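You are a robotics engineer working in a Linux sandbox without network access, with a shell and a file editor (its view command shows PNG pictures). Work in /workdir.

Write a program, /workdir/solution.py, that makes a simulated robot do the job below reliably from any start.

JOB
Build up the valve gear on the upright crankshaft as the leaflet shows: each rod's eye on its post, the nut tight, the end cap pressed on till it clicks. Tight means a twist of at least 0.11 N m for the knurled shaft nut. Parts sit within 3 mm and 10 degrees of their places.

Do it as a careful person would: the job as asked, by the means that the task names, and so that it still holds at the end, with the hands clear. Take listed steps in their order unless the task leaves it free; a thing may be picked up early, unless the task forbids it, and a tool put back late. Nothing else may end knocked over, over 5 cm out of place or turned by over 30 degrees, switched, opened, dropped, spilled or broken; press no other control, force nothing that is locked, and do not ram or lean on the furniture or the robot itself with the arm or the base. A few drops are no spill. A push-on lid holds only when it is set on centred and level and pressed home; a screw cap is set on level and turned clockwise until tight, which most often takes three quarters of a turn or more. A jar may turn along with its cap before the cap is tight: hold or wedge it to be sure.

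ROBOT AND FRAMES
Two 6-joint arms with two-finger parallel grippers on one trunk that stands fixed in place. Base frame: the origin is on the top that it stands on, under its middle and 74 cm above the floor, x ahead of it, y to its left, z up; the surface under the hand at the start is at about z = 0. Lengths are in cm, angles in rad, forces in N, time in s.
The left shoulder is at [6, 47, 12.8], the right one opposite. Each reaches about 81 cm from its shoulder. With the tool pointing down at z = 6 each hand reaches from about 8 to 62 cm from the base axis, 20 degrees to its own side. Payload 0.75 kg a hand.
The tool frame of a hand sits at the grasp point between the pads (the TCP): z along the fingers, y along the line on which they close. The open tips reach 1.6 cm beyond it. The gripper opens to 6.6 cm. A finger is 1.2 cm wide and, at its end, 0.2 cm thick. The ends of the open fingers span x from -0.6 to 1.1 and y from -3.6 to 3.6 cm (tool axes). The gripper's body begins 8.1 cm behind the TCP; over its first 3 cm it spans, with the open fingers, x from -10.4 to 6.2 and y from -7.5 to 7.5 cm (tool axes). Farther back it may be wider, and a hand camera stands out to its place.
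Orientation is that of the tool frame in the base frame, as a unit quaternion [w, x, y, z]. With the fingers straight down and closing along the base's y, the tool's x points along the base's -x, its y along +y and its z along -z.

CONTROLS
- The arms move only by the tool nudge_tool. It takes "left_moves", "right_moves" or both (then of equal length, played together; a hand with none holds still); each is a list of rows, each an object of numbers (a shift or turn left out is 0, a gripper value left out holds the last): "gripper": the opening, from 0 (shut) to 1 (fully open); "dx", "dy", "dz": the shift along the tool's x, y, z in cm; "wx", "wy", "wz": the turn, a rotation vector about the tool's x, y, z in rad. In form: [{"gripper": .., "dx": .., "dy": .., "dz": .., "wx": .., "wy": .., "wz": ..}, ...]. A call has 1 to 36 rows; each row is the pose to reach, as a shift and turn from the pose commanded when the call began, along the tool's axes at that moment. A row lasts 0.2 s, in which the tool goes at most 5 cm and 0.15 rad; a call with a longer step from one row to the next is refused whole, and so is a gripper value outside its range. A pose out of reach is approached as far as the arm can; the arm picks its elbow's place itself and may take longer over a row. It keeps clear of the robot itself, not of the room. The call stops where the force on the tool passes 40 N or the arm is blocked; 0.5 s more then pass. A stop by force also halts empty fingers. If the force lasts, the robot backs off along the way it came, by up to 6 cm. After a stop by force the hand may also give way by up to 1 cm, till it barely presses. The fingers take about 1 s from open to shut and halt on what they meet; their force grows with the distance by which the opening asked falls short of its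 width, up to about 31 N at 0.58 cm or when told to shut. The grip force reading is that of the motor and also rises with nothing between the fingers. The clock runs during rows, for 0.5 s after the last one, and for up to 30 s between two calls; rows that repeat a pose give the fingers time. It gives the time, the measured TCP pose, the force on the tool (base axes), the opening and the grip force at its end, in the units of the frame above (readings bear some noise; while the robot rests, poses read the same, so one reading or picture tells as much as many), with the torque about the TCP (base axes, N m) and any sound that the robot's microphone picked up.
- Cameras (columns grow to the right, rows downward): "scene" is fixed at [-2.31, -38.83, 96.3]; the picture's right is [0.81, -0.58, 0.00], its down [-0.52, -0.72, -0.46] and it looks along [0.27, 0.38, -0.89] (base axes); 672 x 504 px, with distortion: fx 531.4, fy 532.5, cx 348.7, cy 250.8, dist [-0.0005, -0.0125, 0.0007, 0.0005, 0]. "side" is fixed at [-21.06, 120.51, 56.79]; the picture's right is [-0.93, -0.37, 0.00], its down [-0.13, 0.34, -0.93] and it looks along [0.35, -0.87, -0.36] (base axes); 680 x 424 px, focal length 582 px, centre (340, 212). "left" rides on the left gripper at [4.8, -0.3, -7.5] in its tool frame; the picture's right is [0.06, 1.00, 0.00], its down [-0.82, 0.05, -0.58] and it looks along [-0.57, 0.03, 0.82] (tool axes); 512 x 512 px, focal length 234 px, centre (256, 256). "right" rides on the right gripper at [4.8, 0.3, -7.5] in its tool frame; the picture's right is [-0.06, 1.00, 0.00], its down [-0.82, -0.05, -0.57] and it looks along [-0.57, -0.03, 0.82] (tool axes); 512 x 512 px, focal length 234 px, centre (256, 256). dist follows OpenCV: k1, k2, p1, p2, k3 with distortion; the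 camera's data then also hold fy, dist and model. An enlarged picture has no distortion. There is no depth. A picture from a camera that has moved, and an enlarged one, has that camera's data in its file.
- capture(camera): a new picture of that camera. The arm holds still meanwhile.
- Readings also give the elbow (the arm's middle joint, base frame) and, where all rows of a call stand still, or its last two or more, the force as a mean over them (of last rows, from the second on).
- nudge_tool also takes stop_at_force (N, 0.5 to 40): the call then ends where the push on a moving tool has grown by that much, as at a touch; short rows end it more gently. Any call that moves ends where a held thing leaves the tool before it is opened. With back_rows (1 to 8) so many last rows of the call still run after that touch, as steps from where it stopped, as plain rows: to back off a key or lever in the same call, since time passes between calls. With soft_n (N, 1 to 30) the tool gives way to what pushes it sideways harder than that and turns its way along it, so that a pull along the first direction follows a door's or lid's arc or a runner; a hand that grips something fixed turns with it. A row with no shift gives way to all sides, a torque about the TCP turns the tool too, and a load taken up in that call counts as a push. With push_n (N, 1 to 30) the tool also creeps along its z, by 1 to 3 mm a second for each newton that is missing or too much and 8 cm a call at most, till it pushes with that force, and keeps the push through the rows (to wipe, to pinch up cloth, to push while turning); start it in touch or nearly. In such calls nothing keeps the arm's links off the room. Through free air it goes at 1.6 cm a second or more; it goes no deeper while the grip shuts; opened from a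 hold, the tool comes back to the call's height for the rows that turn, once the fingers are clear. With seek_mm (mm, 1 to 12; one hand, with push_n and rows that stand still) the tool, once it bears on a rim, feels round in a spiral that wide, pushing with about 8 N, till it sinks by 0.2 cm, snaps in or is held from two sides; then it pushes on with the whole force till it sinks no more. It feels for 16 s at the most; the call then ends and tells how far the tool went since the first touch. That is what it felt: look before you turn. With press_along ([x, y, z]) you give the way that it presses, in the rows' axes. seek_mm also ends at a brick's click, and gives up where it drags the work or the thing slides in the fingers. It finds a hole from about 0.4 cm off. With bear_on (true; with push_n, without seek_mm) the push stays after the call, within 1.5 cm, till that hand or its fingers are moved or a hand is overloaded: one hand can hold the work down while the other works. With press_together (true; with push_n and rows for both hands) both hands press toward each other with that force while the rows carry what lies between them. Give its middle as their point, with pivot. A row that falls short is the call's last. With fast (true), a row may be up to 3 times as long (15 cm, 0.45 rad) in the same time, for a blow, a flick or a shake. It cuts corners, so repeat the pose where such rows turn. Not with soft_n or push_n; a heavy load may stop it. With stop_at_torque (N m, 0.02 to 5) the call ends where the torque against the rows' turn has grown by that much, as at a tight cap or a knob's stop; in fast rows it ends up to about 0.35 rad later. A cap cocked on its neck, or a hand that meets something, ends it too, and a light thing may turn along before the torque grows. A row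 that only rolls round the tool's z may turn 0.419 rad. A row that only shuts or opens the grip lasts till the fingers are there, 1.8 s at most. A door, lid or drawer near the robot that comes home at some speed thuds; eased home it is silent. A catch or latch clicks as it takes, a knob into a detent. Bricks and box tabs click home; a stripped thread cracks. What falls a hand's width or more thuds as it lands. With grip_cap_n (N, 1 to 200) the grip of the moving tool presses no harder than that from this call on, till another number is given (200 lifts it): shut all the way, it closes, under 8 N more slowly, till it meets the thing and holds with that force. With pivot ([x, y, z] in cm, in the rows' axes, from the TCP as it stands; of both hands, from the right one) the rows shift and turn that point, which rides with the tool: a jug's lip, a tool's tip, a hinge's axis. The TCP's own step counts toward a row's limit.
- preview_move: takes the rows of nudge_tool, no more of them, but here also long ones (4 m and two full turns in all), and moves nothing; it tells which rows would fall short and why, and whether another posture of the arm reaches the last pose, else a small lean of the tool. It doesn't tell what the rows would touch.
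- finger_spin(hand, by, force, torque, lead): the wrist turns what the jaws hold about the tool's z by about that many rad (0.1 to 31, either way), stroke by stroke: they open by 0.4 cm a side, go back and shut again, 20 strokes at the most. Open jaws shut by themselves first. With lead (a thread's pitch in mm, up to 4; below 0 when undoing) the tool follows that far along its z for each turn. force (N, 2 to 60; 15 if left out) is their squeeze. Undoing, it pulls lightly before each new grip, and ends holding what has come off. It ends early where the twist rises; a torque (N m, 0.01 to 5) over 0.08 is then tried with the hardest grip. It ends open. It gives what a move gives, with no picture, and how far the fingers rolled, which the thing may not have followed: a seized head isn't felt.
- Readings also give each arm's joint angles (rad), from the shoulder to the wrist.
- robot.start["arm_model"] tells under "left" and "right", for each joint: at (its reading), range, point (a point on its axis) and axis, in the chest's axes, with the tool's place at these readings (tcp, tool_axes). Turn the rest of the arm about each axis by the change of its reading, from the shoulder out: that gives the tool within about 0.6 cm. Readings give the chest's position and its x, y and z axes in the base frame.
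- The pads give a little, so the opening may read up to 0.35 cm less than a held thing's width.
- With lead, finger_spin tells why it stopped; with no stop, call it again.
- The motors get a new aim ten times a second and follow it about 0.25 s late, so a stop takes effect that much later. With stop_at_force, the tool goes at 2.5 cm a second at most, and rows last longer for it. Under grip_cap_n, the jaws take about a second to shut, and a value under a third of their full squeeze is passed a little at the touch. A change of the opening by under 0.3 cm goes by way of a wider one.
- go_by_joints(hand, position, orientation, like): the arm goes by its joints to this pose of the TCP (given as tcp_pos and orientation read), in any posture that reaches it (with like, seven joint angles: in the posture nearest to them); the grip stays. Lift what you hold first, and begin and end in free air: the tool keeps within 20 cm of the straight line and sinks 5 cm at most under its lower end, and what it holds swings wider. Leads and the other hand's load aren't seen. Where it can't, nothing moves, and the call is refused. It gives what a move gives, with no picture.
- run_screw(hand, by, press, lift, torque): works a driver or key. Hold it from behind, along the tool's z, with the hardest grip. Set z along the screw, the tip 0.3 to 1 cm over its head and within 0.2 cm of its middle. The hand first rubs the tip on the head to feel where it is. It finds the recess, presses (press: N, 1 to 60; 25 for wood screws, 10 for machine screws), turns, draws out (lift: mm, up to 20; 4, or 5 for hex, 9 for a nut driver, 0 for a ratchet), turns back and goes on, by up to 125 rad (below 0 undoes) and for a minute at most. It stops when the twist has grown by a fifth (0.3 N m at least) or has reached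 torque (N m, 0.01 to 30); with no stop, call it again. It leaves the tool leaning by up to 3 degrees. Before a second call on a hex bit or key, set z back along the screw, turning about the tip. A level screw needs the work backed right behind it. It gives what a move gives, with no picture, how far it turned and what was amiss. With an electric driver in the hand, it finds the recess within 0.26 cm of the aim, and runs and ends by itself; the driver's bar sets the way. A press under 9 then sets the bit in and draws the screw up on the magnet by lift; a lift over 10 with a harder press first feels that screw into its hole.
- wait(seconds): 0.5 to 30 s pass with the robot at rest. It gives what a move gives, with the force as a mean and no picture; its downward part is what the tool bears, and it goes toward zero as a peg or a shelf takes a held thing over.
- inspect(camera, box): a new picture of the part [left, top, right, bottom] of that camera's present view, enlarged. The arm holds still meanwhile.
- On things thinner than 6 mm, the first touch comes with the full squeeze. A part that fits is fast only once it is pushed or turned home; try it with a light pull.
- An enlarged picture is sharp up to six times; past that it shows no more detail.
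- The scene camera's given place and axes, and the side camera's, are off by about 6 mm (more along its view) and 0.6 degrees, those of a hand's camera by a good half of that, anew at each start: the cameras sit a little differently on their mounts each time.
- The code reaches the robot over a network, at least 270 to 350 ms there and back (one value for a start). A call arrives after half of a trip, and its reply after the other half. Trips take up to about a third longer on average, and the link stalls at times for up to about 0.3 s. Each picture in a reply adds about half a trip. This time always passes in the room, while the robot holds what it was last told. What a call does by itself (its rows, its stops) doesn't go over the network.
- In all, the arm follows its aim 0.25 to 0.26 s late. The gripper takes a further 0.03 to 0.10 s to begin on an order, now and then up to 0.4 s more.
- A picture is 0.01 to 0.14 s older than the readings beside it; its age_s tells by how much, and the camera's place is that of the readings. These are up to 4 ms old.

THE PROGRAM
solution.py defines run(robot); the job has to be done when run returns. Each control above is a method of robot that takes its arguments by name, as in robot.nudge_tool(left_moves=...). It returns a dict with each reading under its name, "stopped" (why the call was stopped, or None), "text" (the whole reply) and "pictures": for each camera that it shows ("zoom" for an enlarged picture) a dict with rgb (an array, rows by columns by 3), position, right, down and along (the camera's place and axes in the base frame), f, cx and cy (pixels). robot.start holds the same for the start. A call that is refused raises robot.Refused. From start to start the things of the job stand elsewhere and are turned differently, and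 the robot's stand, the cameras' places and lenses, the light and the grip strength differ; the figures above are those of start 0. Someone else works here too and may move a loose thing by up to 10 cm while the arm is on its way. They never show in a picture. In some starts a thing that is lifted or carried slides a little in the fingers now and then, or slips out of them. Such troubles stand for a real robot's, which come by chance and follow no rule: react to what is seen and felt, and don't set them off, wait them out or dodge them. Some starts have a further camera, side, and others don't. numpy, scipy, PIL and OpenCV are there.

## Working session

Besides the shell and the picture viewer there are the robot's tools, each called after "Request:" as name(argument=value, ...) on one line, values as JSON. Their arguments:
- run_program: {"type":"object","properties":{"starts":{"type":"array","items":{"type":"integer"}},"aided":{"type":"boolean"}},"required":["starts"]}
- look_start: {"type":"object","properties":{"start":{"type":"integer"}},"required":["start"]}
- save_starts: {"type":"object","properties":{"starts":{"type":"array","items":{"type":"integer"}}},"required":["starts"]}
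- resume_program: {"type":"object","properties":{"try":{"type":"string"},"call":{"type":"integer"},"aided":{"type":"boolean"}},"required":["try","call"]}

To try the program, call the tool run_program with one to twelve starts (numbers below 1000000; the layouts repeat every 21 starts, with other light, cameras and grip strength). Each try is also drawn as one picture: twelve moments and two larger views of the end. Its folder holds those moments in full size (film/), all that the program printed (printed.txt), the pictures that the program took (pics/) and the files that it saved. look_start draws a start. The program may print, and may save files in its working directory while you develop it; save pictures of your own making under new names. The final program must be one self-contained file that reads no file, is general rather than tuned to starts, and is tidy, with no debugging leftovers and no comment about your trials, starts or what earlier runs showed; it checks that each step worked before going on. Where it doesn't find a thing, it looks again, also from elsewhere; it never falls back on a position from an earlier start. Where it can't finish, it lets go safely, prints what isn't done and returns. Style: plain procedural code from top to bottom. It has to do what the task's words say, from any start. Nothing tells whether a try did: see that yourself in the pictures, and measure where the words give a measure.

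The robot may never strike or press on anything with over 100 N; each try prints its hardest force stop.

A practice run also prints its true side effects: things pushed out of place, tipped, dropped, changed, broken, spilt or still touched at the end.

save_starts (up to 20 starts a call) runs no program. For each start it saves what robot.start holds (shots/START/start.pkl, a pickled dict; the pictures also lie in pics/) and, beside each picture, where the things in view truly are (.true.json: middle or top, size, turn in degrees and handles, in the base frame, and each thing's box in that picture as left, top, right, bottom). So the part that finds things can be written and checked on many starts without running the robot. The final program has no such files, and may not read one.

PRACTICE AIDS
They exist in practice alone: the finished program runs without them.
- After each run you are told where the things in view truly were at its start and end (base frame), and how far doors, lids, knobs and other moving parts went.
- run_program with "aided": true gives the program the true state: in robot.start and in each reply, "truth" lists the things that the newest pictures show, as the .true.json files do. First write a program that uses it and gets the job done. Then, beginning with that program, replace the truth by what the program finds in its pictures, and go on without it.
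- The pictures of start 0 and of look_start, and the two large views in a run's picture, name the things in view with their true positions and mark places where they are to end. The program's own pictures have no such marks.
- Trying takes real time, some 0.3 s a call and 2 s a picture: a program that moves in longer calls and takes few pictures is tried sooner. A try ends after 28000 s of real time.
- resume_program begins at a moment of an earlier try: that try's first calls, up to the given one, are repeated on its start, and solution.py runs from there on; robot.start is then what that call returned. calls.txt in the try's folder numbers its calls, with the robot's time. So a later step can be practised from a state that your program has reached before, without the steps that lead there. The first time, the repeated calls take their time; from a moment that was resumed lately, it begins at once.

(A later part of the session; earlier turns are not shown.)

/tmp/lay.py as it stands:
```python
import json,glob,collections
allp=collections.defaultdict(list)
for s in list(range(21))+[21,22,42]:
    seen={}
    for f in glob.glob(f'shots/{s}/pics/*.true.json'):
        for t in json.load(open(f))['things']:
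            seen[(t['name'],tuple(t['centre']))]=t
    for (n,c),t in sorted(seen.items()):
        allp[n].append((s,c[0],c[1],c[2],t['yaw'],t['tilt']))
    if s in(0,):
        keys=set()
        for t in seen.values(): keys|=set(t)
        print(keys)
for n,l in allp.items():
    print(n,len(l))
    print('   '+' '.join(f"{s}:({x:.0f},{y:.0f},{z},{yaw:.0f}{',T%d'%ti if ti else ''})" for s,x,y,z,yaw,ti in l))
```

```bash
cd /workdir; sed -i "s/t\['yaw'\],t\['tilt'\]/t.get('yaw',999),t.get('tilt',0)/" /tmp/lay.py; python3 /tmp/lay.py
```

```text
{'foot_top_z', 'size', 'yaw', 'centre', 'name', 'box', 'tilt'}
black drive coupling 24
   0:(49,-0,0.5,126) 1:(44,-12,0.9,-72) 2:(37,-35,0.5,-62) 3:(48,-17,0.5,-174) 4:(44,-6,0.5,-120) 5:(43,-20,0.9,-11) 6:(28,-24,0.9,-91) 7:(26,-33,0.5,-138) 8:(46,1,0.5,119) 9:(11,-2,0.5,-180) 10:(45,-12,0.5,96) 11:(15,-2,0.5,-161) 12:(41,-26,0.9,-117) 13:(44,-26,0.9,128) 14:(9,-35,0.5,68) 15:(10,-9,0.5,65) 16:(39,-23,0.9,128) 17:(16,9,0.5,153) 18:(32,-26,0.9,16) 19:(12,-10,0.5,99) 20:(25,-32,0.5,-113) 21:(49,-0,0.5,126) 22:(44,-12,0.9,-72) 42:(49,-0,0.5,126)
black eccentric sheave 24
   0:(27,27,1.0,-104) 1:(48,10,0.6,-19) 2:(27,27,1.0,142) 3:(46,8,0.6,-36) 4:(48,16,0.6,18) 5:(18,25,0.6,141) 6:(19,27,0.6,92) 7:(38,27,1.0,85) 8:(55,21,0.6,-90) 9:(55,16,0.6,-175) 10:(37,6,1.0,-40) 11:(53,26,0.6,114) 12:(39,45,1.1,110) 13:(35,26,1.0,2) 14:(10,14,0.6,156) 15:(39,27,1.0,158) 16:(46,6,0.6,102) 17:(46,0,0.6,-129) 18:(46,10,0.6,-54) 19:(16,22,0.6,-47) 20:(17,11,0.6,-120) 21:(27,27,1.0,-104) 22:(48,10,0.6,-19) 42:(27,27,1.0,-104)
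brass pump sheave 24
   0:(47,-32,0.6,73) 1:(29,-12,1.0,71) 2:(35,-24,1.0,117) 3:(30,-30,0.6,105) 4:(20,-18,0.6,-63) 5:(46,6,0.6,74) 6:(19,1,0.6,-176) 7:(45,2,0.6,-148) 8:(20,-4,0.6,179) 9:(48,3,0.6,15) 10:(19,-6,0.6,-66) 11:(14,-31,0.6,-155) 12:(42,12,0.6,3) 13:(40,-32,0.6,70) 14:(47,3,0.6,-126) 15:(42,-26,1.0,-14) 16:(43,-11,1.0,137) 17:(14,-4,0.6,94) 18:(19,3,0.6,78) 19:(43,1,0.6,-18) 20:(30,-20,1.0,-162) 21:(47,-32,0.6,73) 22:(29,-12,1.0,71) 42:(47,-32,0.6,73)
bright eccentric sheave 24
   0:(44,6,0.6,143) 1:(15,25,0.6,-87) 2:(43,0,0.6,-156) 3:(26,41,1.0,-152) 4:(19,15,0.6,-32) 5:(56,20,0.6,88) 6:(30,23,1.0,-15) 7:(45,11,0.6,-48) 8:(14,30,0.6,-15) 9:(8,34,0.6,-97) 10:(42,14,1.1,6) 11:(14,18,0.6,174) 12:(17,24,0.6,32) 13:(21,43,0.6,11) 14:(37,18,1.0,83) 15:(32,26,1.0,-135) 16:(38,28,1.0,-144) 17:(19,17,0.6,90) 18:(44,4,0.6,-157) 19:(43,28,1.1,4) 20:(40,41,1.1,164) 21:(44,6,0.6,143) 22:(15,25,0.6,-87) 42:(44,6,0.6,143)
bronze bearing bush 24
   0:(20,36,0.6,-38) 1:(54,15,0.6,16) 2:(19,13,0.6,67) 3:(48,16,0.6,158) 4:(20,33,0.6,-95) 5:(43,20,0.6,87) 6:(21,33,0.6,-97) 7:(15,5,0.6,35) 8:(42,8,0.6,-108) 9:(20,23,0.6,132) 10:(40,24,1.0,-35) 11:(36,4,0.6,-173) 12:(41,19,0.6,166) 13:(55,19,0.6,-55) 14:(45,-4,0.6,8) 15:(42,10,0.6,9) 16:(51,21,0.6,-13) 17:(41,17,0.6,-74) 18:(43,18,0.6,-178) 19:(48,11,0.6,52) 20:(37,30,1.1,14) 21:(20,36,0.6,-38) 22:(54,15,0.6,16) 42:(20,36,0.6,-38)
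bronze strap rod 48
   0:(35,42,0.9,-96) 0:(57,24,0.5,31) 1:(32,22,0.9,-25) 1:(35,34,0.9,-90) 2:(30,38,0.9,23) 2:(43,15,0.5,-83) 3:(19,28,0.5,172) 3:(35,39,0.9,-90) 4:(28,29,0.9,-90) 4:(35,29,0.9,-90) 5:(28,35,0.9,80) 5:(35,39,0.9,-90) 6:(15,14,0.5,-101) 6:(46,5,0.5,-113) 7:(12,16,0.5,-171) 7:(30,36,0.9,-110) 8:(19,16,0.5,99) 8:(44,17,0.5,-92) 9:(28,39,0.9,-90) 9:(35,39,0.9,-90) 10:(13,6,0.5,-68) 10:(34,15,0.9,57) 11:(14,26,0.5,174) 11:(26,39,0.9,42) 12:(28,39,0.9,-90) 12:(37,37,0.9,-19) 13:(19,34,0.5,-88) 13:(35,39,0.9,-90) 14:(16,25,0.5,-172) 14:(35,29,0.9,-90) 15:(11,14,0.5,-128) 15:(30,36,0.9,-134) 16:(28,39,0.9,-90) 16:(38,38,0.9,-33) 17:(25,38,0.9,-88) 17:(34,39,0.9,75) 18:(27,39,0.9,-58) 18:(58,22,0.5,10) 19:(29,37,0.9,-161) 19:(58,22,0.5,62) 20:(12,26,0.5,77) 20:(31,42,0.9,-141) 21:(35,42,0.9,-96) 21:(57,24,0.5,31) 22:(32,22,0.9,-25) 22:(35,34,0.9,-90) 42:(35,42,0.9,-96) 42:(57,24,0.5,31)
crankshaft stand 24
   0:(30,10,9.8,-90) 1:(30,4,9.8,-90) 2:(30,10,9.8,-90) 3:(30,10,9.8,-90) 4:(30,-0,9.8,-90) 5:(30,10,9.8,-90) 6:(30,4,9.8,-90) 7:(30,10,9.8,-90) 8:(30,10,9.8,-90) 9:(30,10,9.8,-90) 10:(30,-10,9.8,-90) 11:(26,10,9.8,-90) 12:(30,10,9.8,-90) 13:(30,10,9.8,-90) 14:(30,-0,9.8,-90) 15:(30,10,9.8,-90) 16:(30,10,9.8,-90) 17:(30,10,9.8,-90) 18:(30,10,9.8,-90) 19:(30,10,9.8,-90) 20:(30,10,9.8,-90) 21:(30,10,9.8,-90) 22:(30,4,9.8,-90) 42:(30,10,9.8,-90)
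domed end cap 24
   0:(40,-17,1.2,-143) 1:(48,-16,0.8,-169) 2:(17,-4,0.8,-74) 3:(26,-7,1.2,-90) 4:(13,-14,0.8,-123) 5:(25,-22,1.2,-160) 6:(39,-27,1.2,75) 7:(39,-23,1.2,151) 8:(14,-7,0.8,-80) 9:(10,-23,0.8,63) 10:(20,-21,0.8,82) 11:(16,3,0.8,-21) 12:(29,-18,1.2,11) 13:(38,-27,1.2,26) 14:(39,-10,0.8,-174) 15:(29,-7,1.2,-62) 16:(46,11,0.8,-120) 17:(20,1,0.8,48) 18:(47,-1,0.8,-42) 19:(31,-36,0.8,-30) 20:(18,-6,0.8,-87) 21:(40,-17,1.2,-143) 22:(48,-16,0.8,-169) 42:(40,-17,1.2,-143)
flanged steel collar 48
   0:(13,-2,0.6,62) 0:(47,15,0.6,73) 1:(15,-33,0.6,-149) 1:(44,2,0.6,-114) 2:(29,-17,1.0,-149) 2:(44,-25,1.0,-69) 3:(18,1,0.6,-107) 3:(47,1,0.6,103) 4:(32,-20,1.0,-63) 4:(32,-28,1.0,26) 5:(17,-21,0.6,-116) 5:(37,-31,0.6,-76) 6:(32,-18,1.0,2) 6:(42,-39,0.6,-104) 7:(36,-11,1.0,145) 7:(42,-33,0.6,-110) 8:(28,-17,1.0,-97) 8:(35,-20,1.0,170) 9:(18,8,0.6,-51) 9:(45,15,0.6,-40) 10:(34,-31,1.0,91) 10:(40,-30,1.0,-92) 11:(14,-24,0.6,-124) 11:(30,-9,1.0,-136) 12:(11,-2,0.6,-112) 12:(34,-14,1.0,63) 13:(28,-18,1.0,85) 13:(44,-0,0.6,-117) 14:(10,-22,0.6,-116) 14:(31,-17,1.0,-123) 15:(38,-12,1.0,-25) 15:(47,14,0.6,-28) 16:(30,-10,1.0,-154) 16:(34,-37,0.6,-85) 17:(14,-23,0.6,162) 17:(45,7,0.6,-102) 18:(33,-17,1.0,-118) 18:(43,-25,1.0,26) 19:(43,-37,0.6,-144) 19:(49,18,0.6,81) 20:(25,-10,1.0,111) 20:(42,5,0.6,83) 21:(13,-2,0.6,62) 21:(47,15,0.6,73) 22:(15,-33,0.6,-149) 22:(44,2,0.6,-114) 42:(13,-2,0.6,62) 42:(47,15,0.6,73)
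green pump rod 24
   0:(42,39,0.9,-90) 1:(42,34,0.9,-90) 2:(42,38,0.9,-90) 3:(42,39,0.9,-90) 4:(42,29,0.9,-90) 5:(42,39,0.9,-90) 6:(38,37,0.9,-131) 7:(42,39,0.9,-90) 8:(39,38,0.9,61) 9:(42,39,0.9,-90) 10:(14,22,0.5,157) 11:(39,19,0.5,4) 12:(54,19,0.5,-175) 13:(44,11,0.5,71) 14:(42,29,0.9,-90) 15:(42,39,0.9,-90) 16:(59,23,0.5,3) 17:(58,22,0.5,30) 18:(40,38,0.9,-94) 19:(42,39,1.0,-89) 20:(46,18,0.5,159) 21:(42,39,0.9,-90) 22:(42,34,0.9,-90) 42:(42,39,0.9,-90)
knurled shaft nut 24
   0:(25,-10,1.0,-91) 1:(19,-2,0.6,-101) 2:(12,-8,0.6,-97) 3:(25,-24,1.0,57) 4:(43,-11,0.6,68) 5:(19,-35,0.6,1) 6:(41,-5,0.6,40) 7:(12,-2,0.6,135) 8:(41,-24,1.0,119) 9:(35,-13,1.0,-155) 10:(42,-36,1.0,-153) 11:(22,-19,1.0,48) 12:(22,-24,0.6,22) 13:(20,-36,0.6,-23) 14:(38,-18,1.0,-84) 15:(44,-10,1.0,162) 16:(18,-5,0.6,113) 17:(27,-14,1.0,-80) 18:(18,-26,0.6,-76) 19:(45,-6,1.0,-127) 20:(43,-11,1.0,63) 21:(25,-10,1.0,-91) 22:(19,-2,0.6,-101) 42:(25,-10,1.0,-91)
shallow grey tray 23
   0:(35,-16,0.7,-90) 1:(35,-22,0.7,-90) 2:(35,-16,0.7,-90) 3:(35,-16,0.7,-90) 4:(35,-26,0.7,-90) 5:(35,-16,0.7,-90) 6:(35,-22,0.7,-90) 7:(35,-16,0.7,-90) 8:(36,-16,0.7,-87) 9:(35,-16,0.7,-90) 11:(30,-16,0.7,-90) 12:(35,-16,0.7,-90) 13:(35,-16,0.7,-90) 14:(36,-26,0.7,-89) 15:(35,-18,0.7,-90) 16:(36,-17,0.7,-88) 17:(35,-16,0.7,-90) 18:(35,-16,0.7,-90) 19:(37,-15,0.7,-91) 20:(34,-18,0.7,-93) 21:(35,-16,0.7,-90) 22:(35,-22,0.7,-90) 42:(35,-16,0.7,-90)
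shallow red tray 21
   0:(35,36,0.7,-90) 1:(35,30,0.7,-90) 2:(35,34,0.7,-90) 4:(35,26,0.7,-90) 5:(35,36,0.7,-90) 6:(35,30,0.7,-90) 7:(35,36,0.7,-90) 8:(35,36,0.7,-90) 9:(35,36,0.7,-90) 10:(35,16,0.7,-90) 12:(35,36,0.7,-90) 14:(35,26,0.7,-90) 15:(35,36,0.7,-90) 16:(35,36,0.7,-90) 17:(32,35,0.7,-88) 18:(32,35,0.7,-94) 19:(35,35,0.7,-89) 20:(35,36,0.7,-90) 21:(35,36,0.7,-90) 22:(35,30,0.7,-90) 42:(35,36,0.7,-90)
solid flywheel 24
   0:(18,-26,0.7,-89) 1:(42,-40,0.7,-123) 2:(19,4,0.7,-98) 3:(15,-20,0.7,0) 4:(20,-30,0.7,119) 5:(45,14,0.7,174) 6:(12,-28,0.7,19) 7:(29,-25,1.1,-7) 8:(31,-32,0.7,65) 9:(42,-13,1.1,92) 10:(8,-24,0.7,-36) 11:(38,-13,1.1,-1) 12:(43,-0,0.7,94) 13:(41,-17,1.1,-90) 14:(14,1,0.7,47) 15:(43,-1,0.7,179) 16:(21,-16,0.7,-86) 17:(32,-32,0.7,-90) 18:(37,-36,0.7,-105) 19:(44,-21,1.1,25) 20:(38,-24,1.1,-139) 21:(18,-26,0.7,-89) 22:(42,-40,0.7,-123) 42:(18,-26,0.7,-89)
valve gear leaflet 3
   3:(61,-10,13.3,-90) 11:(56,-9,13.3,-85) 13:(61,-13,13.3,-88)
yellow duster 1
   10:(56,22,1.9,999)
```

```bash
cd /workdir; cat > solution.py <<'E'
import os, sys, time
import numpy as np
def run(robot):
    print(os.getcwd(), os.listdir('.'), sys.version, os.cpu_count())
    print([a for a in dir(robot) if not a.startswith('_')])
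    print({k:v for k,v in robot.start.items() if k not in ('pictures','arm_model','text')})
    r=robot.inspect(camera='scene', box=[985-672,55,1150-672,190])
    print(r['text'])
    print({k:(v if k!='rgb' else v.shape) for k,v in r['pictures']['zoom'].items()})
    r=robot.inspect(camera='side', box=[140,90,300,230])
    print({k:(v if k!='rgb' else v.shape) for k,v in r['pictures']['zoom'].items()})
    r=robot.nudge_tool(left_moves=[{'dy':4*i,'dz':-1*i} for i in range(1,8)],right_moves=[{'dy':-0*i,'dz':-0*i} for i in range(1,8)])
    print(r['text'])
    print(r.keys(), r['pictures'].keys())
    for box in ([315,55,400,135],[390,55,480,135],[315,110,400,190],[390,110,480,190],[280,195,370,285]):
        r=robot.inspect(camera='scene', box=box)
    print(r['text'])
    print(r.get('truth'))
E
```

```text
(no output)
```

Request:
run_program(starts=[1], aided=true)

```text
start 1: the program ran to its end; ended at 6 s after 8 calls; force stops 0; side effects: none; picture: runs/003_start1/film.png
truly, at the start (base frame, cm): bronze bearing bush middle [53.9, 15.4, 0.6], turned 16.0 degrees; bright eccentric sheave middle [15.1, 24.7, 0.6], turned -87.0 degrees; bronze strap rod middle [31.7, 21.6, 0.9], turned -25.0 degrees; black eccentric sheave middle [47.8, 9.7, 0.6], turned -19.0 degrees; bronze strap rod middle [35.0, 33.7, 0.9], turned -90.0 degrees; flanged steel collar middle [14.6, -33.2, 0.6], turned -149.0 degrees; brass pump sheave middle [28.7, -11.7, 1.0], turned 71.0 degrees; green pump rod middle [42.0, 34.4, 0.9], turned -90.0 degrees; flanged steel collar middle [44.4, 2.3, 0.6], turned -114.0 degrees; solid flywheel middle [42.2, -39.5, 0.7], turned -123.0 degrees; black drive coupling middle [43.6, -12.4, 0.9], turned -72.0 degrees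; knurled shaft nut middle [18.6, -2.5, 0.6], turned -101.0 degrees; domed end cap middle [48.5, -15.8, 0.8], turned -169.0 degrees; crankshaft stand middle [30.5, 4.5, 9.8], turned -90.0 degrees; shallow grey tray middle [35.0, -21.5, 0.7], turned -90.0 degrees; shallow red tray middle [35.0, 30.5, 0.7], turned -90.0 degrees
truly, at the end (base frame, cm): bronze bearing bush middle [53.9, 15.4, 0.6], turned 16.0 degrees; bright eccentric sheave middle [15.1, 24.7, 0.6], turned -87.0 degrees; bronze strap rod middle [31.7, 21.6, 0.9], turned -25.0 degrees; black eccentric sheave middle [47.8, 9.7, 0.6], turned -19.0 degrees; bronze strap rod middle [35.0, 33.7, 0.9], turned -90.0 degrees; flanged steel collar middle [14.6, -33.2, 0.6], turned -149.0 degrees; brass pump sheave middle [28.7, -11.7, 1.0], turned 71.0 degrees; green pump rod middle [42.0, 34.4, 0.9], turned -90.0 degrees; flanged steel collar middle [44.4, 2.3, 0.6], turned -114.0 degrees; solid flywheel middle [42.2, -39.5, 0.7], turned -123.0 degrees; black drive coupling middle [43.6, -12.4, 0.9], turned -72.0 degrees; knurled shaft nut middle [18.6, -2.5, 0.6], turned -101.0 degrees; domed end cap middle [48.5, -15.8, 0.8], turned -169.0 degrees; shallow grey tray middle [35.0, -21.5, 0.7], turned -90.0 degrees; shallow red tray middle [35.0, 30.5, 0.7], turned -90.0 degrees; blue sock middle [40.0, 52.0, 0.3], its own corners (two of the hem, then the upper outer ends) [[21.9, 56.3, 0.6], [39.3, 43.5, 0.2], [59.4, 53.4, 0.3], [55.6, 60.0, 0.6]], the middle of its top edge [37.2, 53.1, 0.2], 100% lying open
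tool's z of", 'chest position', 'chest axes', 'head pan, tilt', 'truth', 'pictures']) dict_keys([])
5.63 times; it has an f, cx and cy of its own
[{'name': 'bronze bearing bush', 'centre': [53.9, 15.4, 0.6], 'size': [2.6, 2.6, 1.2], 'yaw': 16.0, 'tilt': 0, 'foot_top_z': [0.0, 1.2]}, {'name': 'bright eccentric sheave', 'centre': [15.1, 24.7, 0.6], 'size': [3.5, 3.5, 1.2], 'yaw': -87.0, 'tilt': 0, 'foot_top_z': [0.0, 1.2]}, {'name': 'bronze strap rod', 'centre': [31.7, 21.6, 0.9], 'size': [9.7, 4.8, 0.9], 'yaw': -25.0, 'tilt': 0, 'foot_top_z': [0.4, 1.3]}, {'name': 'black eccentric sheave', 'centre': [47.8, 9.7, 0.6], 'size': [3.5, 3.5, 1.2], 'yaw': -19.0, 'tilt': 0, 'foot_top_z': [0.0, 1.2]}, {'name': 'bronze strap rod', 'centre': [35.0, 33.7, 0.9], 'size': [9.7, 4.8, 0.9], 'yaw': -90.0, 'tilt': 0, 'foot_top_z': [0.4, 1.3]}, {'name': 'flanged steel collar', 'centre': [14.6, -33.2, 0.6], 'size': [4.0, 4.0, 1.1], 'yaw': -149.0, 'tilt': 0, 'foot_top_z': [0.0, 1.1]}, {'name': 'brass pump sheave', 'centre': [28.7, -11.7, 1.0], 'size': [3.5, 3.5, 1.2], 'yaw': 71.0, 'tilt': 0, 'foot_top_z': [0.4, 1.6]}, {'name': 'green pump rod', 'centre': [42.0, 34.4, 0.9], 'size': [8.3, 4.8, 0.9], 'yaw': -90.0, 'tilt': 0, 'foot_top_z': [0.4, 1.4]}, {'name': 'flanged steel collar', 'centre': [44.4, 2.3, 0.6], 'size': [4.0, 4.0, 1.1], 'yaw': -114.0, 'tilt': 0, 'foot_top_z': [0.0, 1.1]}, {'name': 'solid flywheel', 'centre': [42.2, -39.5, 0.7], 'size': [5.7, 5.7, 1.4], 'yaw': -123.0, 'tilt': 0, 'foot_top_z': [0.0, 1.4]}, {'name': 'black drive coupling', 'centre': [43.6, -12.4, 0.9], 'size': [3.0, 3.0, 1.0], 'yaw': -72.0, 'tilt': 0, 'foot_top_z': [0.4, 1.4]}, {'name': 'knurled shaft nut', 'centre': [18.6, -2.5, 0.6], 'size': [2.3, 2.3, 1.2], 'yaw': -101.0, 'tilt': 0, 'foot_top_z': [0.0, 1.2]}, {'name':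 'domed end cap', 'centre': [48.5, -15.8, 0.8], 'size': [1.6, 1.6, 1.6], 'yaw': -169.0, 'tilt': 0, 'foot_top_z': [0.0, 1.6]}, {'name': 'shallow grey tray', 'centre': [35.0, -21.5, 0.7], 'size': [24.0, 23.0, 1.3], 'yaw': -90.0, 'tilt': 0, 'foot_top_z': [0.0, 1.3]}, {'name': 'shallow red tray', 'centre': [35.0, 30.5, 0.7], 'size': [24.0, 23.0, 1.3], 'yaw': -90.0, 'tilt': 0, 'foot_top_z': [0.0, 1.4]}, {'name': 'blue sock', 'centre': [40.0, 52.0, 0.3], 'corners': [[22.2, 56.7, 0.6], [23.3, 51.0, 0.5], [59.4, 53.4, 0.3], [55.6, 60.0, 0.6]], 'top_z': 1.0, 'own_corners': [[21.9, 56.3, 0.6], [39.3, 43.5, 0.2], [59.4, 53.4, 0.3], [55.6, 60.0, 0.6]], 'lies_open': 1.0, 'neck': [37.2, 53.1, 0.2]}]
```

```bash
cd /workdir; ls -R runs/003_start1; cut -c1-1500 runs/003_start1/printed.txt | head -70; cat runs/003_start1/calls.txt
```

```text
runs/003_start1:
calls.txt
film
film.png
pics
printed.txt
solution.py

runs/003_start1/film:
00_0s.png
01_0s.png
02_0s.png
03_5s.png
04_5s.png
05_5s.png
06_5s.png
07_5s.png
08_5s.png
09_6s.png
10_6s.png
11_6s.png

runs/003_start1/pics:
000_left.json
000_left.png
000_right.json
000_right.png
000_scene.json
000_scene.png
000_side.json
000_side.png
001_zoom.json
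001_zoom.png
002_zoom.json
002_zoom.png
004_zoom.json
004_zoom.png
005_zoom.json
005_zoom.png
006_zoom.json
006_zoom.png
007_zoom.json
007_zoom.png
008_zoom.json
008_zoom.png
/workdir/runs/003_start1 ['.link', 'solution.py', 'printed.txt', 'pics'] 3.13.15 (main, Aug  5 2026, 12:25:43) [GCC 15.3.0] 2
['Refused', 'start']
{'stopped': None, 'time': 0.0, 'left_tcp_pos': [34.26, 8.28, 23.41], 'left_orientation': [-0.005, 0.003, 1.0, 0.006], 'left_ft_force': [0.3, -0.1, 0.3], 'left_torque': [0.0, 0.03, -0.02], 'left_grip_width': 6.59, 'left_grasp_force': 0.1, 'left_joint angles': [0.941, 0.475, 0.0, 0.873, 0.002, 1.81, 0.934], 'left_elbow': [17.2, 31.58, 36.81], 'right_tcp_pos': [29.95, -18.8, 30.15], 'right_orientation': [-0.004, -0.004, 1.0, -0.004], 'right_ft_force': [0.1, -0.8, -1.1], 'right_torque': [0.02, -0.02, 0.01], 'right_grip_width': 6.59, 'right_grasp_force': 0.0, 'right_joint angles': [0.866, 0.079, 0.0, 1.227, 0.002, 1.848, 0.86], 'right_elbow': [11.4, -40.71, 42.21], 'chest position': [0.0, 0.0, 12.8], 'chest axes': [[1.0, 0.0004, 0.0], [-0.0004, 1.0, 0.0], [0.0, 0.0, 1.0]], 'head pan, tilt': [-0.033, 1.007], 'truth': [{'name': 'bronze bearing bush', 'centre': [53.9, 15.4, 0.6], 'size': [2.6, 2.6, 1.2], 'yaw': 16.0, 'tilt': 0, 'foot_top_z': [0.0, 1.2]}, {'name': 'bright eccentric sheave', 'centre': [15.1, 24.7, 0.6], 'size': [3.5, 3.5, 1.2], 'yaw': -87.0, 'tilt': 0, 'foot_top_z': [0.0, 1.2]}, {'name': 'bronze strap rod', 'centre': [31.7, 21.6, 0.9], 'size': [9.7, 4.8, 0.9], 'yaw': -25.0, 'tilt': 0, 'foot_top_z': [0.4, 1.3]}, {'name': 'black eccentric sheave', 'centre': [47.8, 9.7, 0.6], 'size': [3.5, 3.5, 1.2], 'yaw': -19.0, 'tilt': 0, 'foot_top_z': [0.0, 1.2]}, {'name': 'bronze strap rod', 'centre': [35.0, 33.7, 0.9], 'size': [9.7, 4.8, 0.9], 'yaw': -90.0, 'tilt':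 0, 'foot_top_z': 
3.72 times; it has an f, cx and cy of its own
{'position': array([-8.77, -0.24, 64.93]), 'right': array([-0.0334, -0.9994,  0.    ]), 'down': array([-0.845 ,  0.0283, -0.534 ]), 'along': array([ 0.5337, -0.0179, -0.8455]), 'f': 1159.4, 'cx': 160.9, 'cy': 731.5, 'age_s': 0.093, 'rgb': (506, 672, 3)}
{'position': array([ 43.96, 114.11,  67.88]), 'right': array([-0.9947,  0.1033,  0.    ]), 'down': array([ 0.0479,  0.461 , -0.8861]), 'along': array([-0.0915, -0.8814, -0.4635]), 'f': 1764.0, 'cx': 703.4, 'cy': 369.5, 'age_s': 0.085, 'rgb': (424, 680, 3)}
time: 3.1
left_tcp_pos: [34.72, 36.39, 30.47]
left_orientation: [-0.005, 0.001, 1.0, 0.003]
left_ft_force: [6.9, -2.7, 4.3]
left_torque: [0.03, -0.22, 0.02]
left_grip_width: 6.59
left_grasp_force: 0.0
left_joint angles: [0.354, -0.14, 0.0, 1.471, 0.0, 1.822, 0.353]
left_elbow: [7.61, 46.4, 43.31]
right_tcp_pos: [29.92, -18.8, 30.14]
right_orientation: [-0.005, -0.003, 1.0, -0.004]
right_ft_force: [1.1, 1.3, 0.7]
right_torque: [-0.08, 0.03, -0.04]
right_grip_width: 6.59
right_grasp_force: 0.1
right_joint angles: [0.866, 0.079, 0.0, 1.227, 0.003, 1.848, 0.86]
right_elbow: [11.4, -40.71, 42.21]
left joints allow a turn about the tool's z of: [3.316, -2.618]
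right joints allow a turn about the tool's z of: [2.094, -3.84]
chest position: [0.0, 0.0, 12.8]
chest axes: [[1.0, 0.0, 0.0], [0.0, 1.0, 0.0], [0.0, 0.0, 1.0]]
head pan, tilt: [-0.033, 1.007]
dict_keys(['stopped', 'text', 'time', 'left_tcp_pos', 'left_orientation', 'left_ft_force', 'left_torque', 'left_grip_width', 'left_grasp_force', 'left_joint angles', 'left_elbow', 'right_tcp_pos', 'right_orientation', 'right_ft_force', 'right_torque', 'right_grip_width', 'right_grasp_force', 'right_joint angles', 'right_elbow', "left joints allow a turn about the tool's z of", "right joints allow a turn about the tool's z of", 'chest position', 'chest axes', 'head pan, tilt', 'truth', 'pictures']) dict_keys([])
5.63 times; it has an f, cx and cy of its own
[{'name': 'bronze bearing bush', 'centre': [53.9, 15.4, 0.6], 'size': [2.6, 2.6, 1.2], 'yaw': 16.0, 'tilt': 0, 'foot_top_z': [0.0, 1.2]}, {'name': 'bright eccentric sheave', 'centre': [15.1, 24.7, 0.6], 'size': [3.5, 3.5, 1.2], 'yaw': -87.0, 'tilt': 0, 'foot_top_z': [0.0, 1.2]}, {'name': 'bronze strap rod', 'centre': [31.7, 21.6, 0.9], 'size': [9.7, 4.8, 0.9], 'yaw': -25.0, 'tilt': 0, 'foot_top_z': [0.4, 1.3]}, {'name': 'black eccentric sheave', 'centre': [47.8, 9.7, 0.6], 'size': [3.5, 3.5, 1.2], 'yaw': -19.0, 'tilt': 0, 'foot_top_z': [0.0, 1.2]}, {'name': 'bronze strap rod', 'centre': [35.0, 33.7, 0.9], 'size': [9.7, 4.8, 0.9], 'yaw': -90.0, 'tilt': 0, 'foot_top_z': [0.4, 1.3]}, {'name': 'flanged steel collar', 'centre': [14.6, -33.2, 0.6], 'size': [4.0, 4.0, 1.1], 'yaw': -149.0, 'tilt': 0, 'foot_top_z': [0.0, 1.1]}, {'name': 'brass pump sheave', 'centre': [28.7, -11.7, 1.0], 'size': [3.5, 3.5, 1.2], 'yaw': 71.0, 'tilt': 0, 'foot_top_z': [0.4, 1.6]}, {'name': 'green pump rod', 'centre': [42.0, 34.4, 0.9], 'size': [8.3, 4.8, 0.9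], 'yaw': -90.0, 'tilt': 0, 'foot_top_z': [0.4, 1.4]}, {'name': 'flanged steel collar', 'centre': [44.4, 2.3, 0.6], 'size': [4.0, 4.0, 1.1], 'yaw': -114.0, 'tilt': 0, 'foot_top_z': [0.0, 1.1]}, {'name': 'solid flywheel', 'centre': [42.2, -39.5, 0.7], 'size': [5.7, 5.7, 1.4], 'yaw': -123.0, 'tilt': 0, 'foot_top_z': [0.0, 1.4]}, {'name': 'black drive coupling', 'centre': [43.6, -12.4, 0.9], 'size': [3.0, 3.0, 1.0], 'yaw': -72.0, 'tilt': 0, 'foot_top_z':
1 0.2 s inspect
2 0.7 s inspect
3 3.1 s nudge_tool
4 3.4 s inspect
5 3.8 s inspect
6 4.3 s inspect
7 4.8 s inspect
8 5.2 s inspect
```

```bash
cd /workdir/runs/003_start1/pics; python3 -c "
import cv2,numpy as np
ims=[cv2.imread(f'00{i}_zoom.png') for i in (4,5,6,7)]
print([i.shape for i in ims])
ims=[cv2.resize(i,(672,504)) for i in ims]
cv2.imwrite('/tmp/a.png',np.vstack([np.hstack(ims[:2]),np.hstack(ims[2:])]))
"
```

```text
[(506, 672, 3), (506, 672, 3), (506, 672, 3), (506, 672, 3)]
```

View /tmp/a.png

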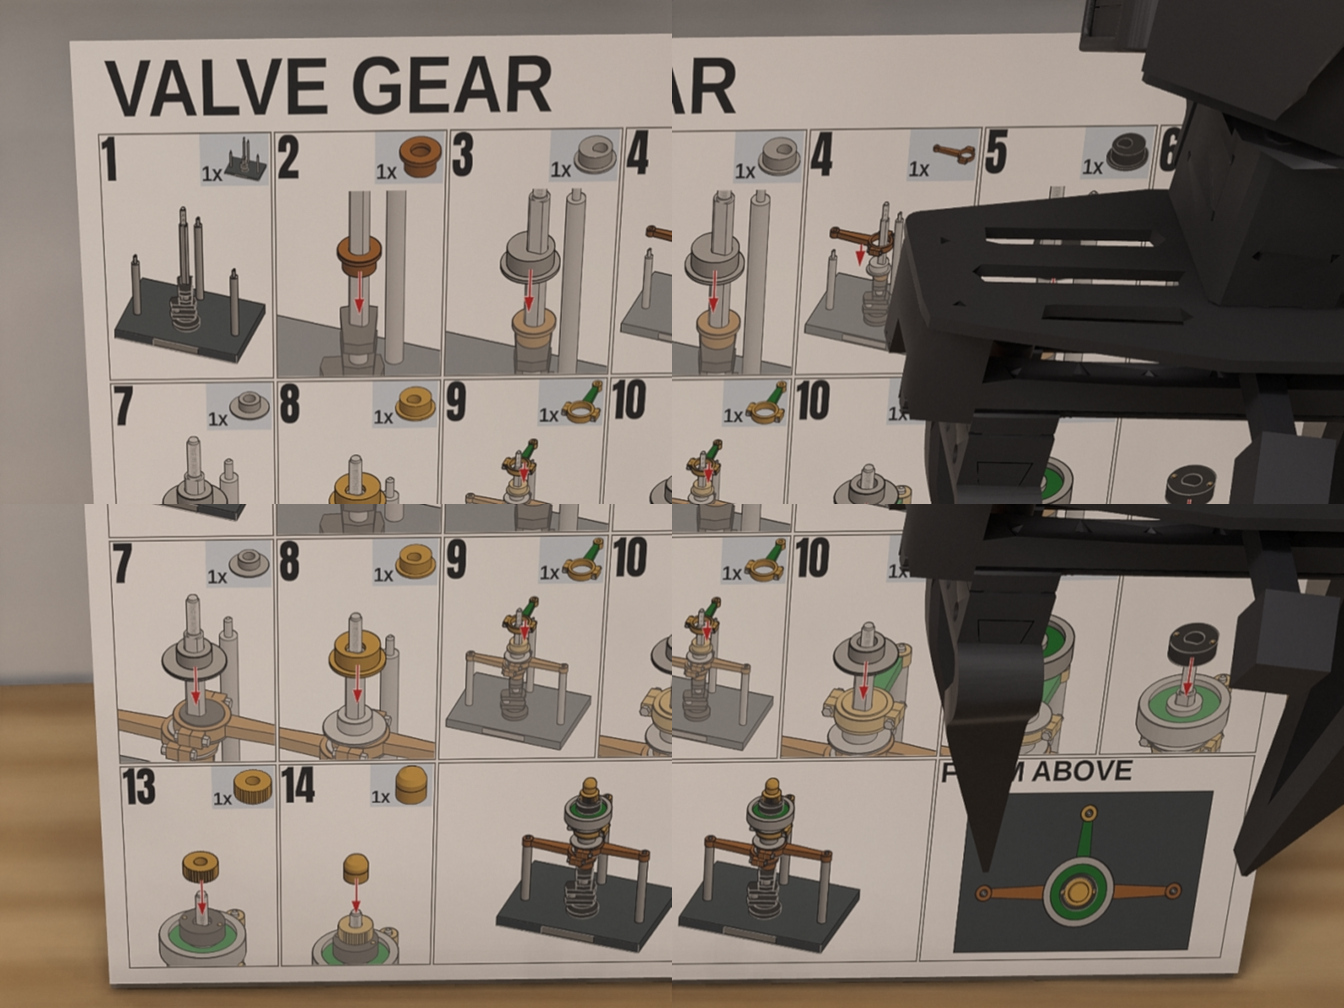

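View /workdir/runs/003_start1/film.png

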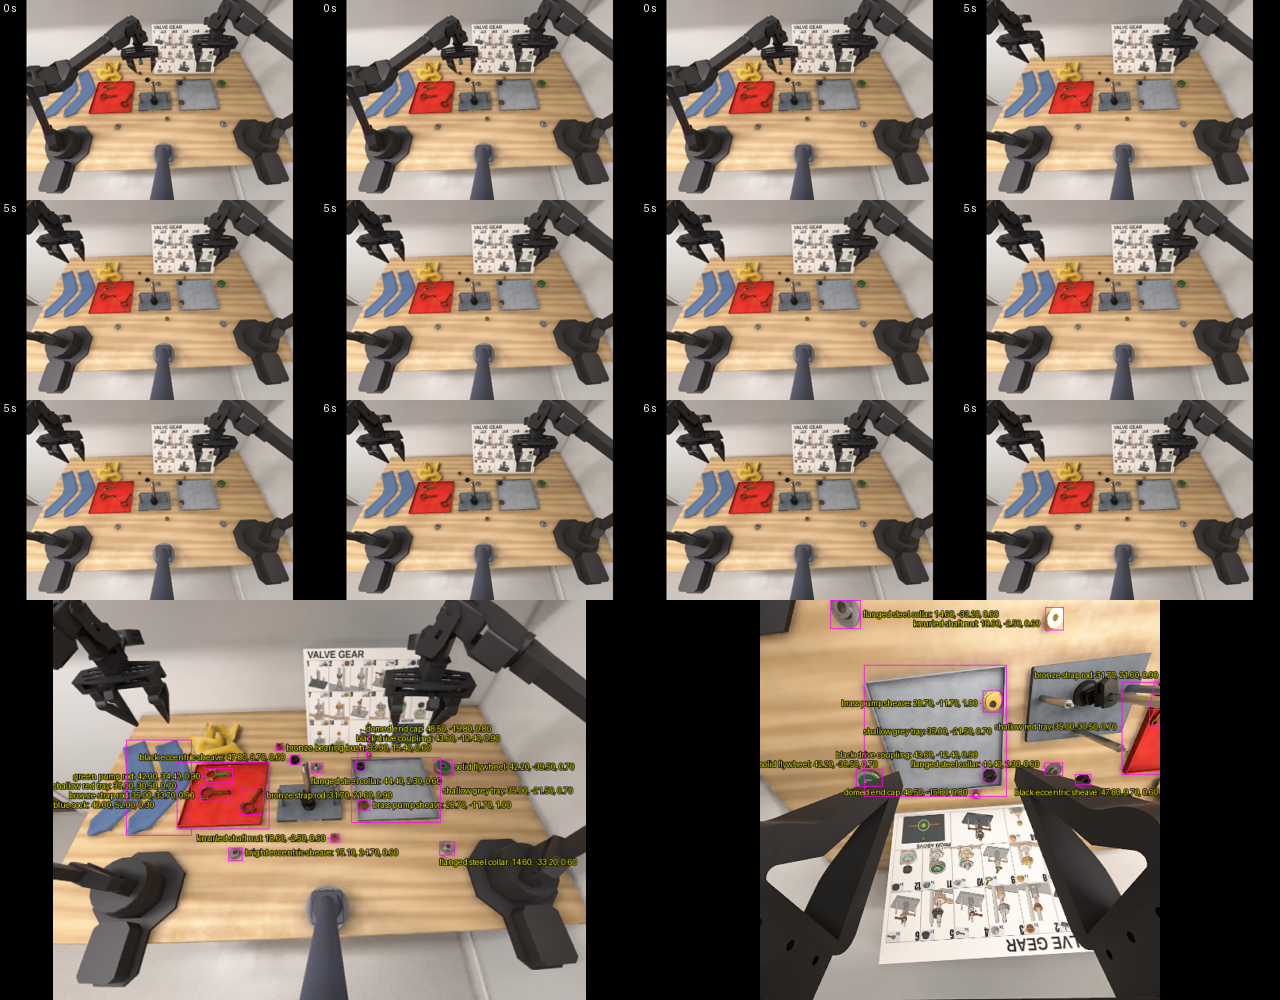

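```bash
mkdir -p /workdir/dev; cd /workdir; cat > dev/lib0.py <<'E'
import numpy as np, cv2, pickle, time
from scipy.spatial.transform import Rotation as Rot
def q2R(q): return Rot.from_quat([q[1],q[2],q[3],q[0]]).as_matrix()
def R2q(R):
    q=Rot.from_matrix(R).as_quat(); return [float(q[3]),float(q[0]),float(q[1]),float(q[2])]
def rv(v): return Rot.from_rotvec(v).as_matrix()
def lg(R): return Rot.from_matrix(R).as_rotvec()
DOWN=np.diag([-1.,1,-1])
def down(yaw=0,pitch=0):
    # pitch>0: fingers point forward (away from the arm), camera on top
    return rv([0,0,yaw])@rv([0,-pitch,0])@DOWN
class Bot:
    def __init__(s,robot):
        s.r=robot; s.last=robot.start; s.cmd={}
        for h in('left','right'): s.cmd[h]=s.pose(h)
        s.log=[]
    def pose(s,h): return np.array(s.last[h+'_tcp_pos'],float),q2R(s.last[h+'_orientation'])
    def call(s,name,**k):
        r=getattr(s.r,name)(**k)
        if 'left_tcp_pos' in r: s.last=r
        return r
    def move(s,h,p=None,R=None,grip=None,v=3.0,w=0.12,hold=0,**k):
        p0,R0=s.cmd[h]
        p=p0 if p is None else np.array(p,float); R=R0 if R is None else R
        d=R0.T@(p-p0); a=lg(R0.T@R)
        n=max(1,int(np.ceil(max(np.linalg.norm(d)/v,np.linalg.norm(a)/w))))
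        if n+hold>36:
            s.move(h,(p+p0)/2,R0@rv(a/2),grip,v,w,**k); return s.move(h,p,R,grip,v,w,hold,**k)
        rows=[]
        for i in range(1,n+1+hold):
            t=min(1,i/n); row=dict(zip(('dx','dy','dz','wx','wy','wz'),map(float,np.r_[d*t,a*t])))
            if grip is not None: row['gripper']=grip
            rows.append(row)
        r=s.call('nudge_tool',**{h+'_moves':rows},**k)
        s.cmd[h]=(p,R)
        if r['stopped']:
            print('STOP',r['stopped']); s.cmd[h]=s.pose(h)
        return r
    def show(s,h,tag=''):
        p,R=s.pose(h); pc,Rc=s.cmd[h]
        print(tag,'t',s.last['time'],h,'p',p,'err',(p-pc).round(2),np.degrees(lg(R@Rc.T)).round(2),'F',s.last[h+'_ft_force'],'T',s.last[h+'_torque'],'w',s.last[h+'_grip_width'],s.last[h+'_grasp_force'],'q',s.last[h+'_joint angles'])
    def cap(s,c): return s.call('capture',camera=c)['pictures'][c]
    def zoom(s,c,box): return s.call('inspect',camera=c,box=[float(b) for b in box])['pictures']['zoom']
def proj(pic,P):
    d=np.asarray(P,float)-pic['position']
    x,y,z=d@pic['right'],d@pic['down'],d@pic['along']
    return np.stack([pic['cx']+pic['f']*x/z,pic['cy']+pic.get('fy',pic['f'])*y/z],-1)
def campose(b,h):
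    p,R=b.pose(h); s=1 if h=='left' else -1
    return dict(position=p+R@[4.8,-.3*s,-7.5],right=R@[.06*s,1,0],down=R@[-.82,.05*s,-.575],along=R@[-.57,.03*s,.82],f=234,cx=256,cy=256)
def zoom_at(b,h,P,half=43,cam=None):
    u=proj(cam or campose(b,h),P); u=np.clip(u,half,512-half if cam is None else 1000)
    return b.zoom(h,[u[0]-half,u[1]-half,u[0]+half,u[1]+half])
E
cat > solution.py <<'E'
import sys; sys.path.insert(0,'/workdir/dev')
from lib0 import *
def run(robot):
    b=Bot(robot); t0=time.time()
    b.move('left',[30,36,30]); b.show('left')
    b.move('right',[25,-36,30]); b.show('right')
    sc=robot.start['pictures']['scene']
    for P in ([66,-10+dy,z] for z in (20,8) for dy in (12,0,-12)):
        u=proj(sc,P); b.zoom('scene',[u[0]-28,u[1]-24,u[0]+28,u[1]+24])
    print('wall',time.time()-t0)
    # left hand looks at stand from the left side, nearly level
    for p,R in (([24,20,22],down(-1.2,0.7)),([24,20,14],down(-1.2,0.9)),([24,20,26],down(-1.2,0.5)),([29,7,23],down(-0.9,0.0))):
        b.move('left',p,R); b.show('left'); pic=b.cap('left')
        for z,hf in ((18,43),(13,43),(7.5,43)):
            zoom_at(b,'left',[29,4.5,z],hf)
    print('wall',time.time()-t0)
E
```

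```text
(no output)
```

Request:
run_program(starts=[1])

```text
start 1: the program ran to its end; ended at 24 s after 28 calls; force stops 0; side effects: none; picture: runs/004_start1/film.png
truly, at the start (base frame, cm): bronze bearing bush middle [53.9, 15.4, 0.6], turned 16.0 degrees; bright eccentric sheave middle [15.1, 24.7, 0.6], turned -87.0 degrees; bronze strap rod middle [31.7, 21.6, 0.9], turned -25.0 degrees; black eccentric sheave middle [47.8, 9.7, 0.6], turned -19.0 degrees; bronze strap rod middle [35.0, 33.7, 0.9], turned -90.0 degrees; flanged steel collar middle [14.6, -33.2, 0.6], turned -149.0 degrees; brass pump sheave middle [28.7, -11.7, 1.0], turned 71.0 degrees; green pump rod middle [42.0, 34.4, 0.9], turned -90.0 degrees; flanged steel collar middle [44.4, 2.3, 0.6], turned -114.0 degrees; solid flywheel middle [42.2, -39.5, 0.7], turned -123.0 degrees; black drive coupling middle [43.6, -12.4, 0.9], turned -72.0 degrees; knurled shaft nut middle [18.6, -2.5, 0.6], turned -101.0 degrees; domed end cap middle [48.5, -15.8, 0.8], turned -169.0 degrees; crankshaft stand middle [30.5, 4.5, 9.8], turned -90.0 degrees; shallow grey tray middle [35.0, -21.5, 0.7], turned -90.0 degrees; shallow red tray middle [35.0, 30.5, 0.7], turned -90.0 degrees
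truly, at the end (base frame, cm): bronze bearing bush middle [53.9, 15.4, 0.6], turned 16.0 degrees; bright eccentric sheave middle [15.1, 24.7, 0.6], turned -87.0 degrees; bronze strap rod middle [31.7, 21.6, 0.9], turned -25.0 degrees; black eccentric sheave middle [47.8, 9.7, 0.6], turned -19.0 degrees; bronze strap rod middle [35.0, 33.7, 0.9], turned -90.0 degrees; flanged steel collar middle [14.6, -33.2, 0.6], turned -149.0 degrees; brass pump sheave middle [28.7, -11.7, 1.0], turned 71.0 degrees; green pump rod middle [42.0, 34.4, 0.9], turned -90.0 degrees; flanged steel collar middle [44.4, 2.3, 0.6], turned -114.0 degrees; solid flywheel middle [42.2, -39.5, 0.7], turned -123.0 degrees; black drive coupling middle [43.6, -12.4, 0.9], turned -72.0 degrees; knurled shaft nut middle [18.6, -2.5, 0.6], turned -101.0 degrees; domed end cap middle [48.5, -15.8, 0.8], turned -169.0 degrees; crankshaft stand middle [30.5, 4.5, 9.8], turned -90.0 degrees; shallow red tray middle [35.0, 30.5, 0.7], turned -90.0 degrees; shallow grey tray middle [35.0, -21.5, 0.7], turned -90.0 degrees
 t 2.7 left p [30.13 36.15 29.89] err [ 0.13  0.15 -0.11] [-0.57 -0.46  0.11] F [5.8, -2.9, 4.3] T [0.01, -0.24, 0.02] w 6.59 0.0 q [0.424, -0.286, 0.0, 1.635, -0.002, 1.796, 0.419]
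 t 4.7 right p [ 25.13 -35.69  30.16] err [0.13 0.31 0.16] [ 0.57 -0.11 -0.12] F [3.6, 1.8, 2.9] T [0.09, -0.22, -0.04] w 6.59 0.0 q [0.529, -0.419, 0.0, 1.737, 0.005, 1.827, 0.524]
wall 12.137190103530884
 t 10.8 left p [24.03 20.22 22.49] err [0.03 0.22 0.49] [-0.53 -0.79  0.18] F [0.5, 0.8, 3.5] T [0.17, 0.04, -0.04] w 6.59 0.0 q [0.841, -0.531, 0.0, 2.238, 0.321, 0.777, -0.511]
 t 14.3 left p [23.92 19.83 14.57] err [-0.08 -0.17  0.57] [-0.85 -0.67 -0.56] F [0.7, -0.9, 2.4] T [0.04, 0.09, -0.22] w 6.59 0.0 q [0.791, -0.469, 0.0, 2.585, 1.147, 0.358, -1.389]
 t 17.8 left p [23.82 20.32 25.8 ] err [-0.18  0.32 -0.2 ] [-0.63 -0.41  0.03] F [-2.4, 4.1, -4.1] T [-0.11, 0.01, -0.04] w 6.59 0.1 q [0.892, -0.44, 0.0, 1.986, 0.164, 1.108, -0.346]
 t 21.5 left p [29.05  7.28 23.06] err [0.05 0.28 0.06] [-0.2  -0.16 -0.03] F [-4.6, 9.3, -4.1] T [-0.13, 0.0, -0.05] w 6.59 0.0 q [1.045, 0.361, 0.0, 1.068, 0.0, 1.71, 0.145]
wall 39.62937116622925
```

```bash
cd /workdir; cat > dev/mont.py <<'E'
import sys,cv2,glob,numpy as np,os
def mont(files,cols,size,out='/tmp/a.png'):
    ims=[]
    for f in files:
        im=cv2.imread(f) if isinstance(f,str) else f
        h,w=im.shape[:2]; k=size/max(h,w)
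        im=cv2.resize(im,(int(w*k),int(h*k)),interpolation=cv2.INTER_AREA if k<1 else cv2.INTER_CUBIC)
        if isinstance(f,str): cv2.putText(im,os.path.basename(f)[:-4],(3,14),0,.45,(255,0,255),1)
        ims.append(im)
    H=max(i.shape[0] for i in ims); W=max(i.shape[1] for i in ims)
    ims=[cv2.copyMakeBorder(i,0,H-i.shape[0],0,W-i.shape[1],0) for i in ims]
    while len(ims)%cols: ims.append(np.zeros_like(ims[0]))
    cv2.imwrite(out,np.vstack([np.hstack(ims[i:i+cols]) for i in range(0,len(ims),cols)]))
if __name__=='__main__':
    run,cols,size=sys.argv[1],int(sys.argv[2]),int(sys.argv[3])
    d=glob.glob(f'/workdir/runs/{int(run):03d}_*')[0]
    fs=[]
    for a in sys.argv[4:]:
        if '-' in a:
            lo,hi=map(int,a.split('-'))
        else: lo=hi=int(a)
        for i in range(lo,hi+1): fs+=sorted(glob.glob(f'{d}/pics/{i:03d}_*.png'))
    mont(fs,cols,size)
E
python3 dev/mont.py 4 3 600 3-8; cp /tmp/a.png /tmp/b.png;  python3 dev/mont.py 4 4 480 9-30
```

```text
(no output)
```

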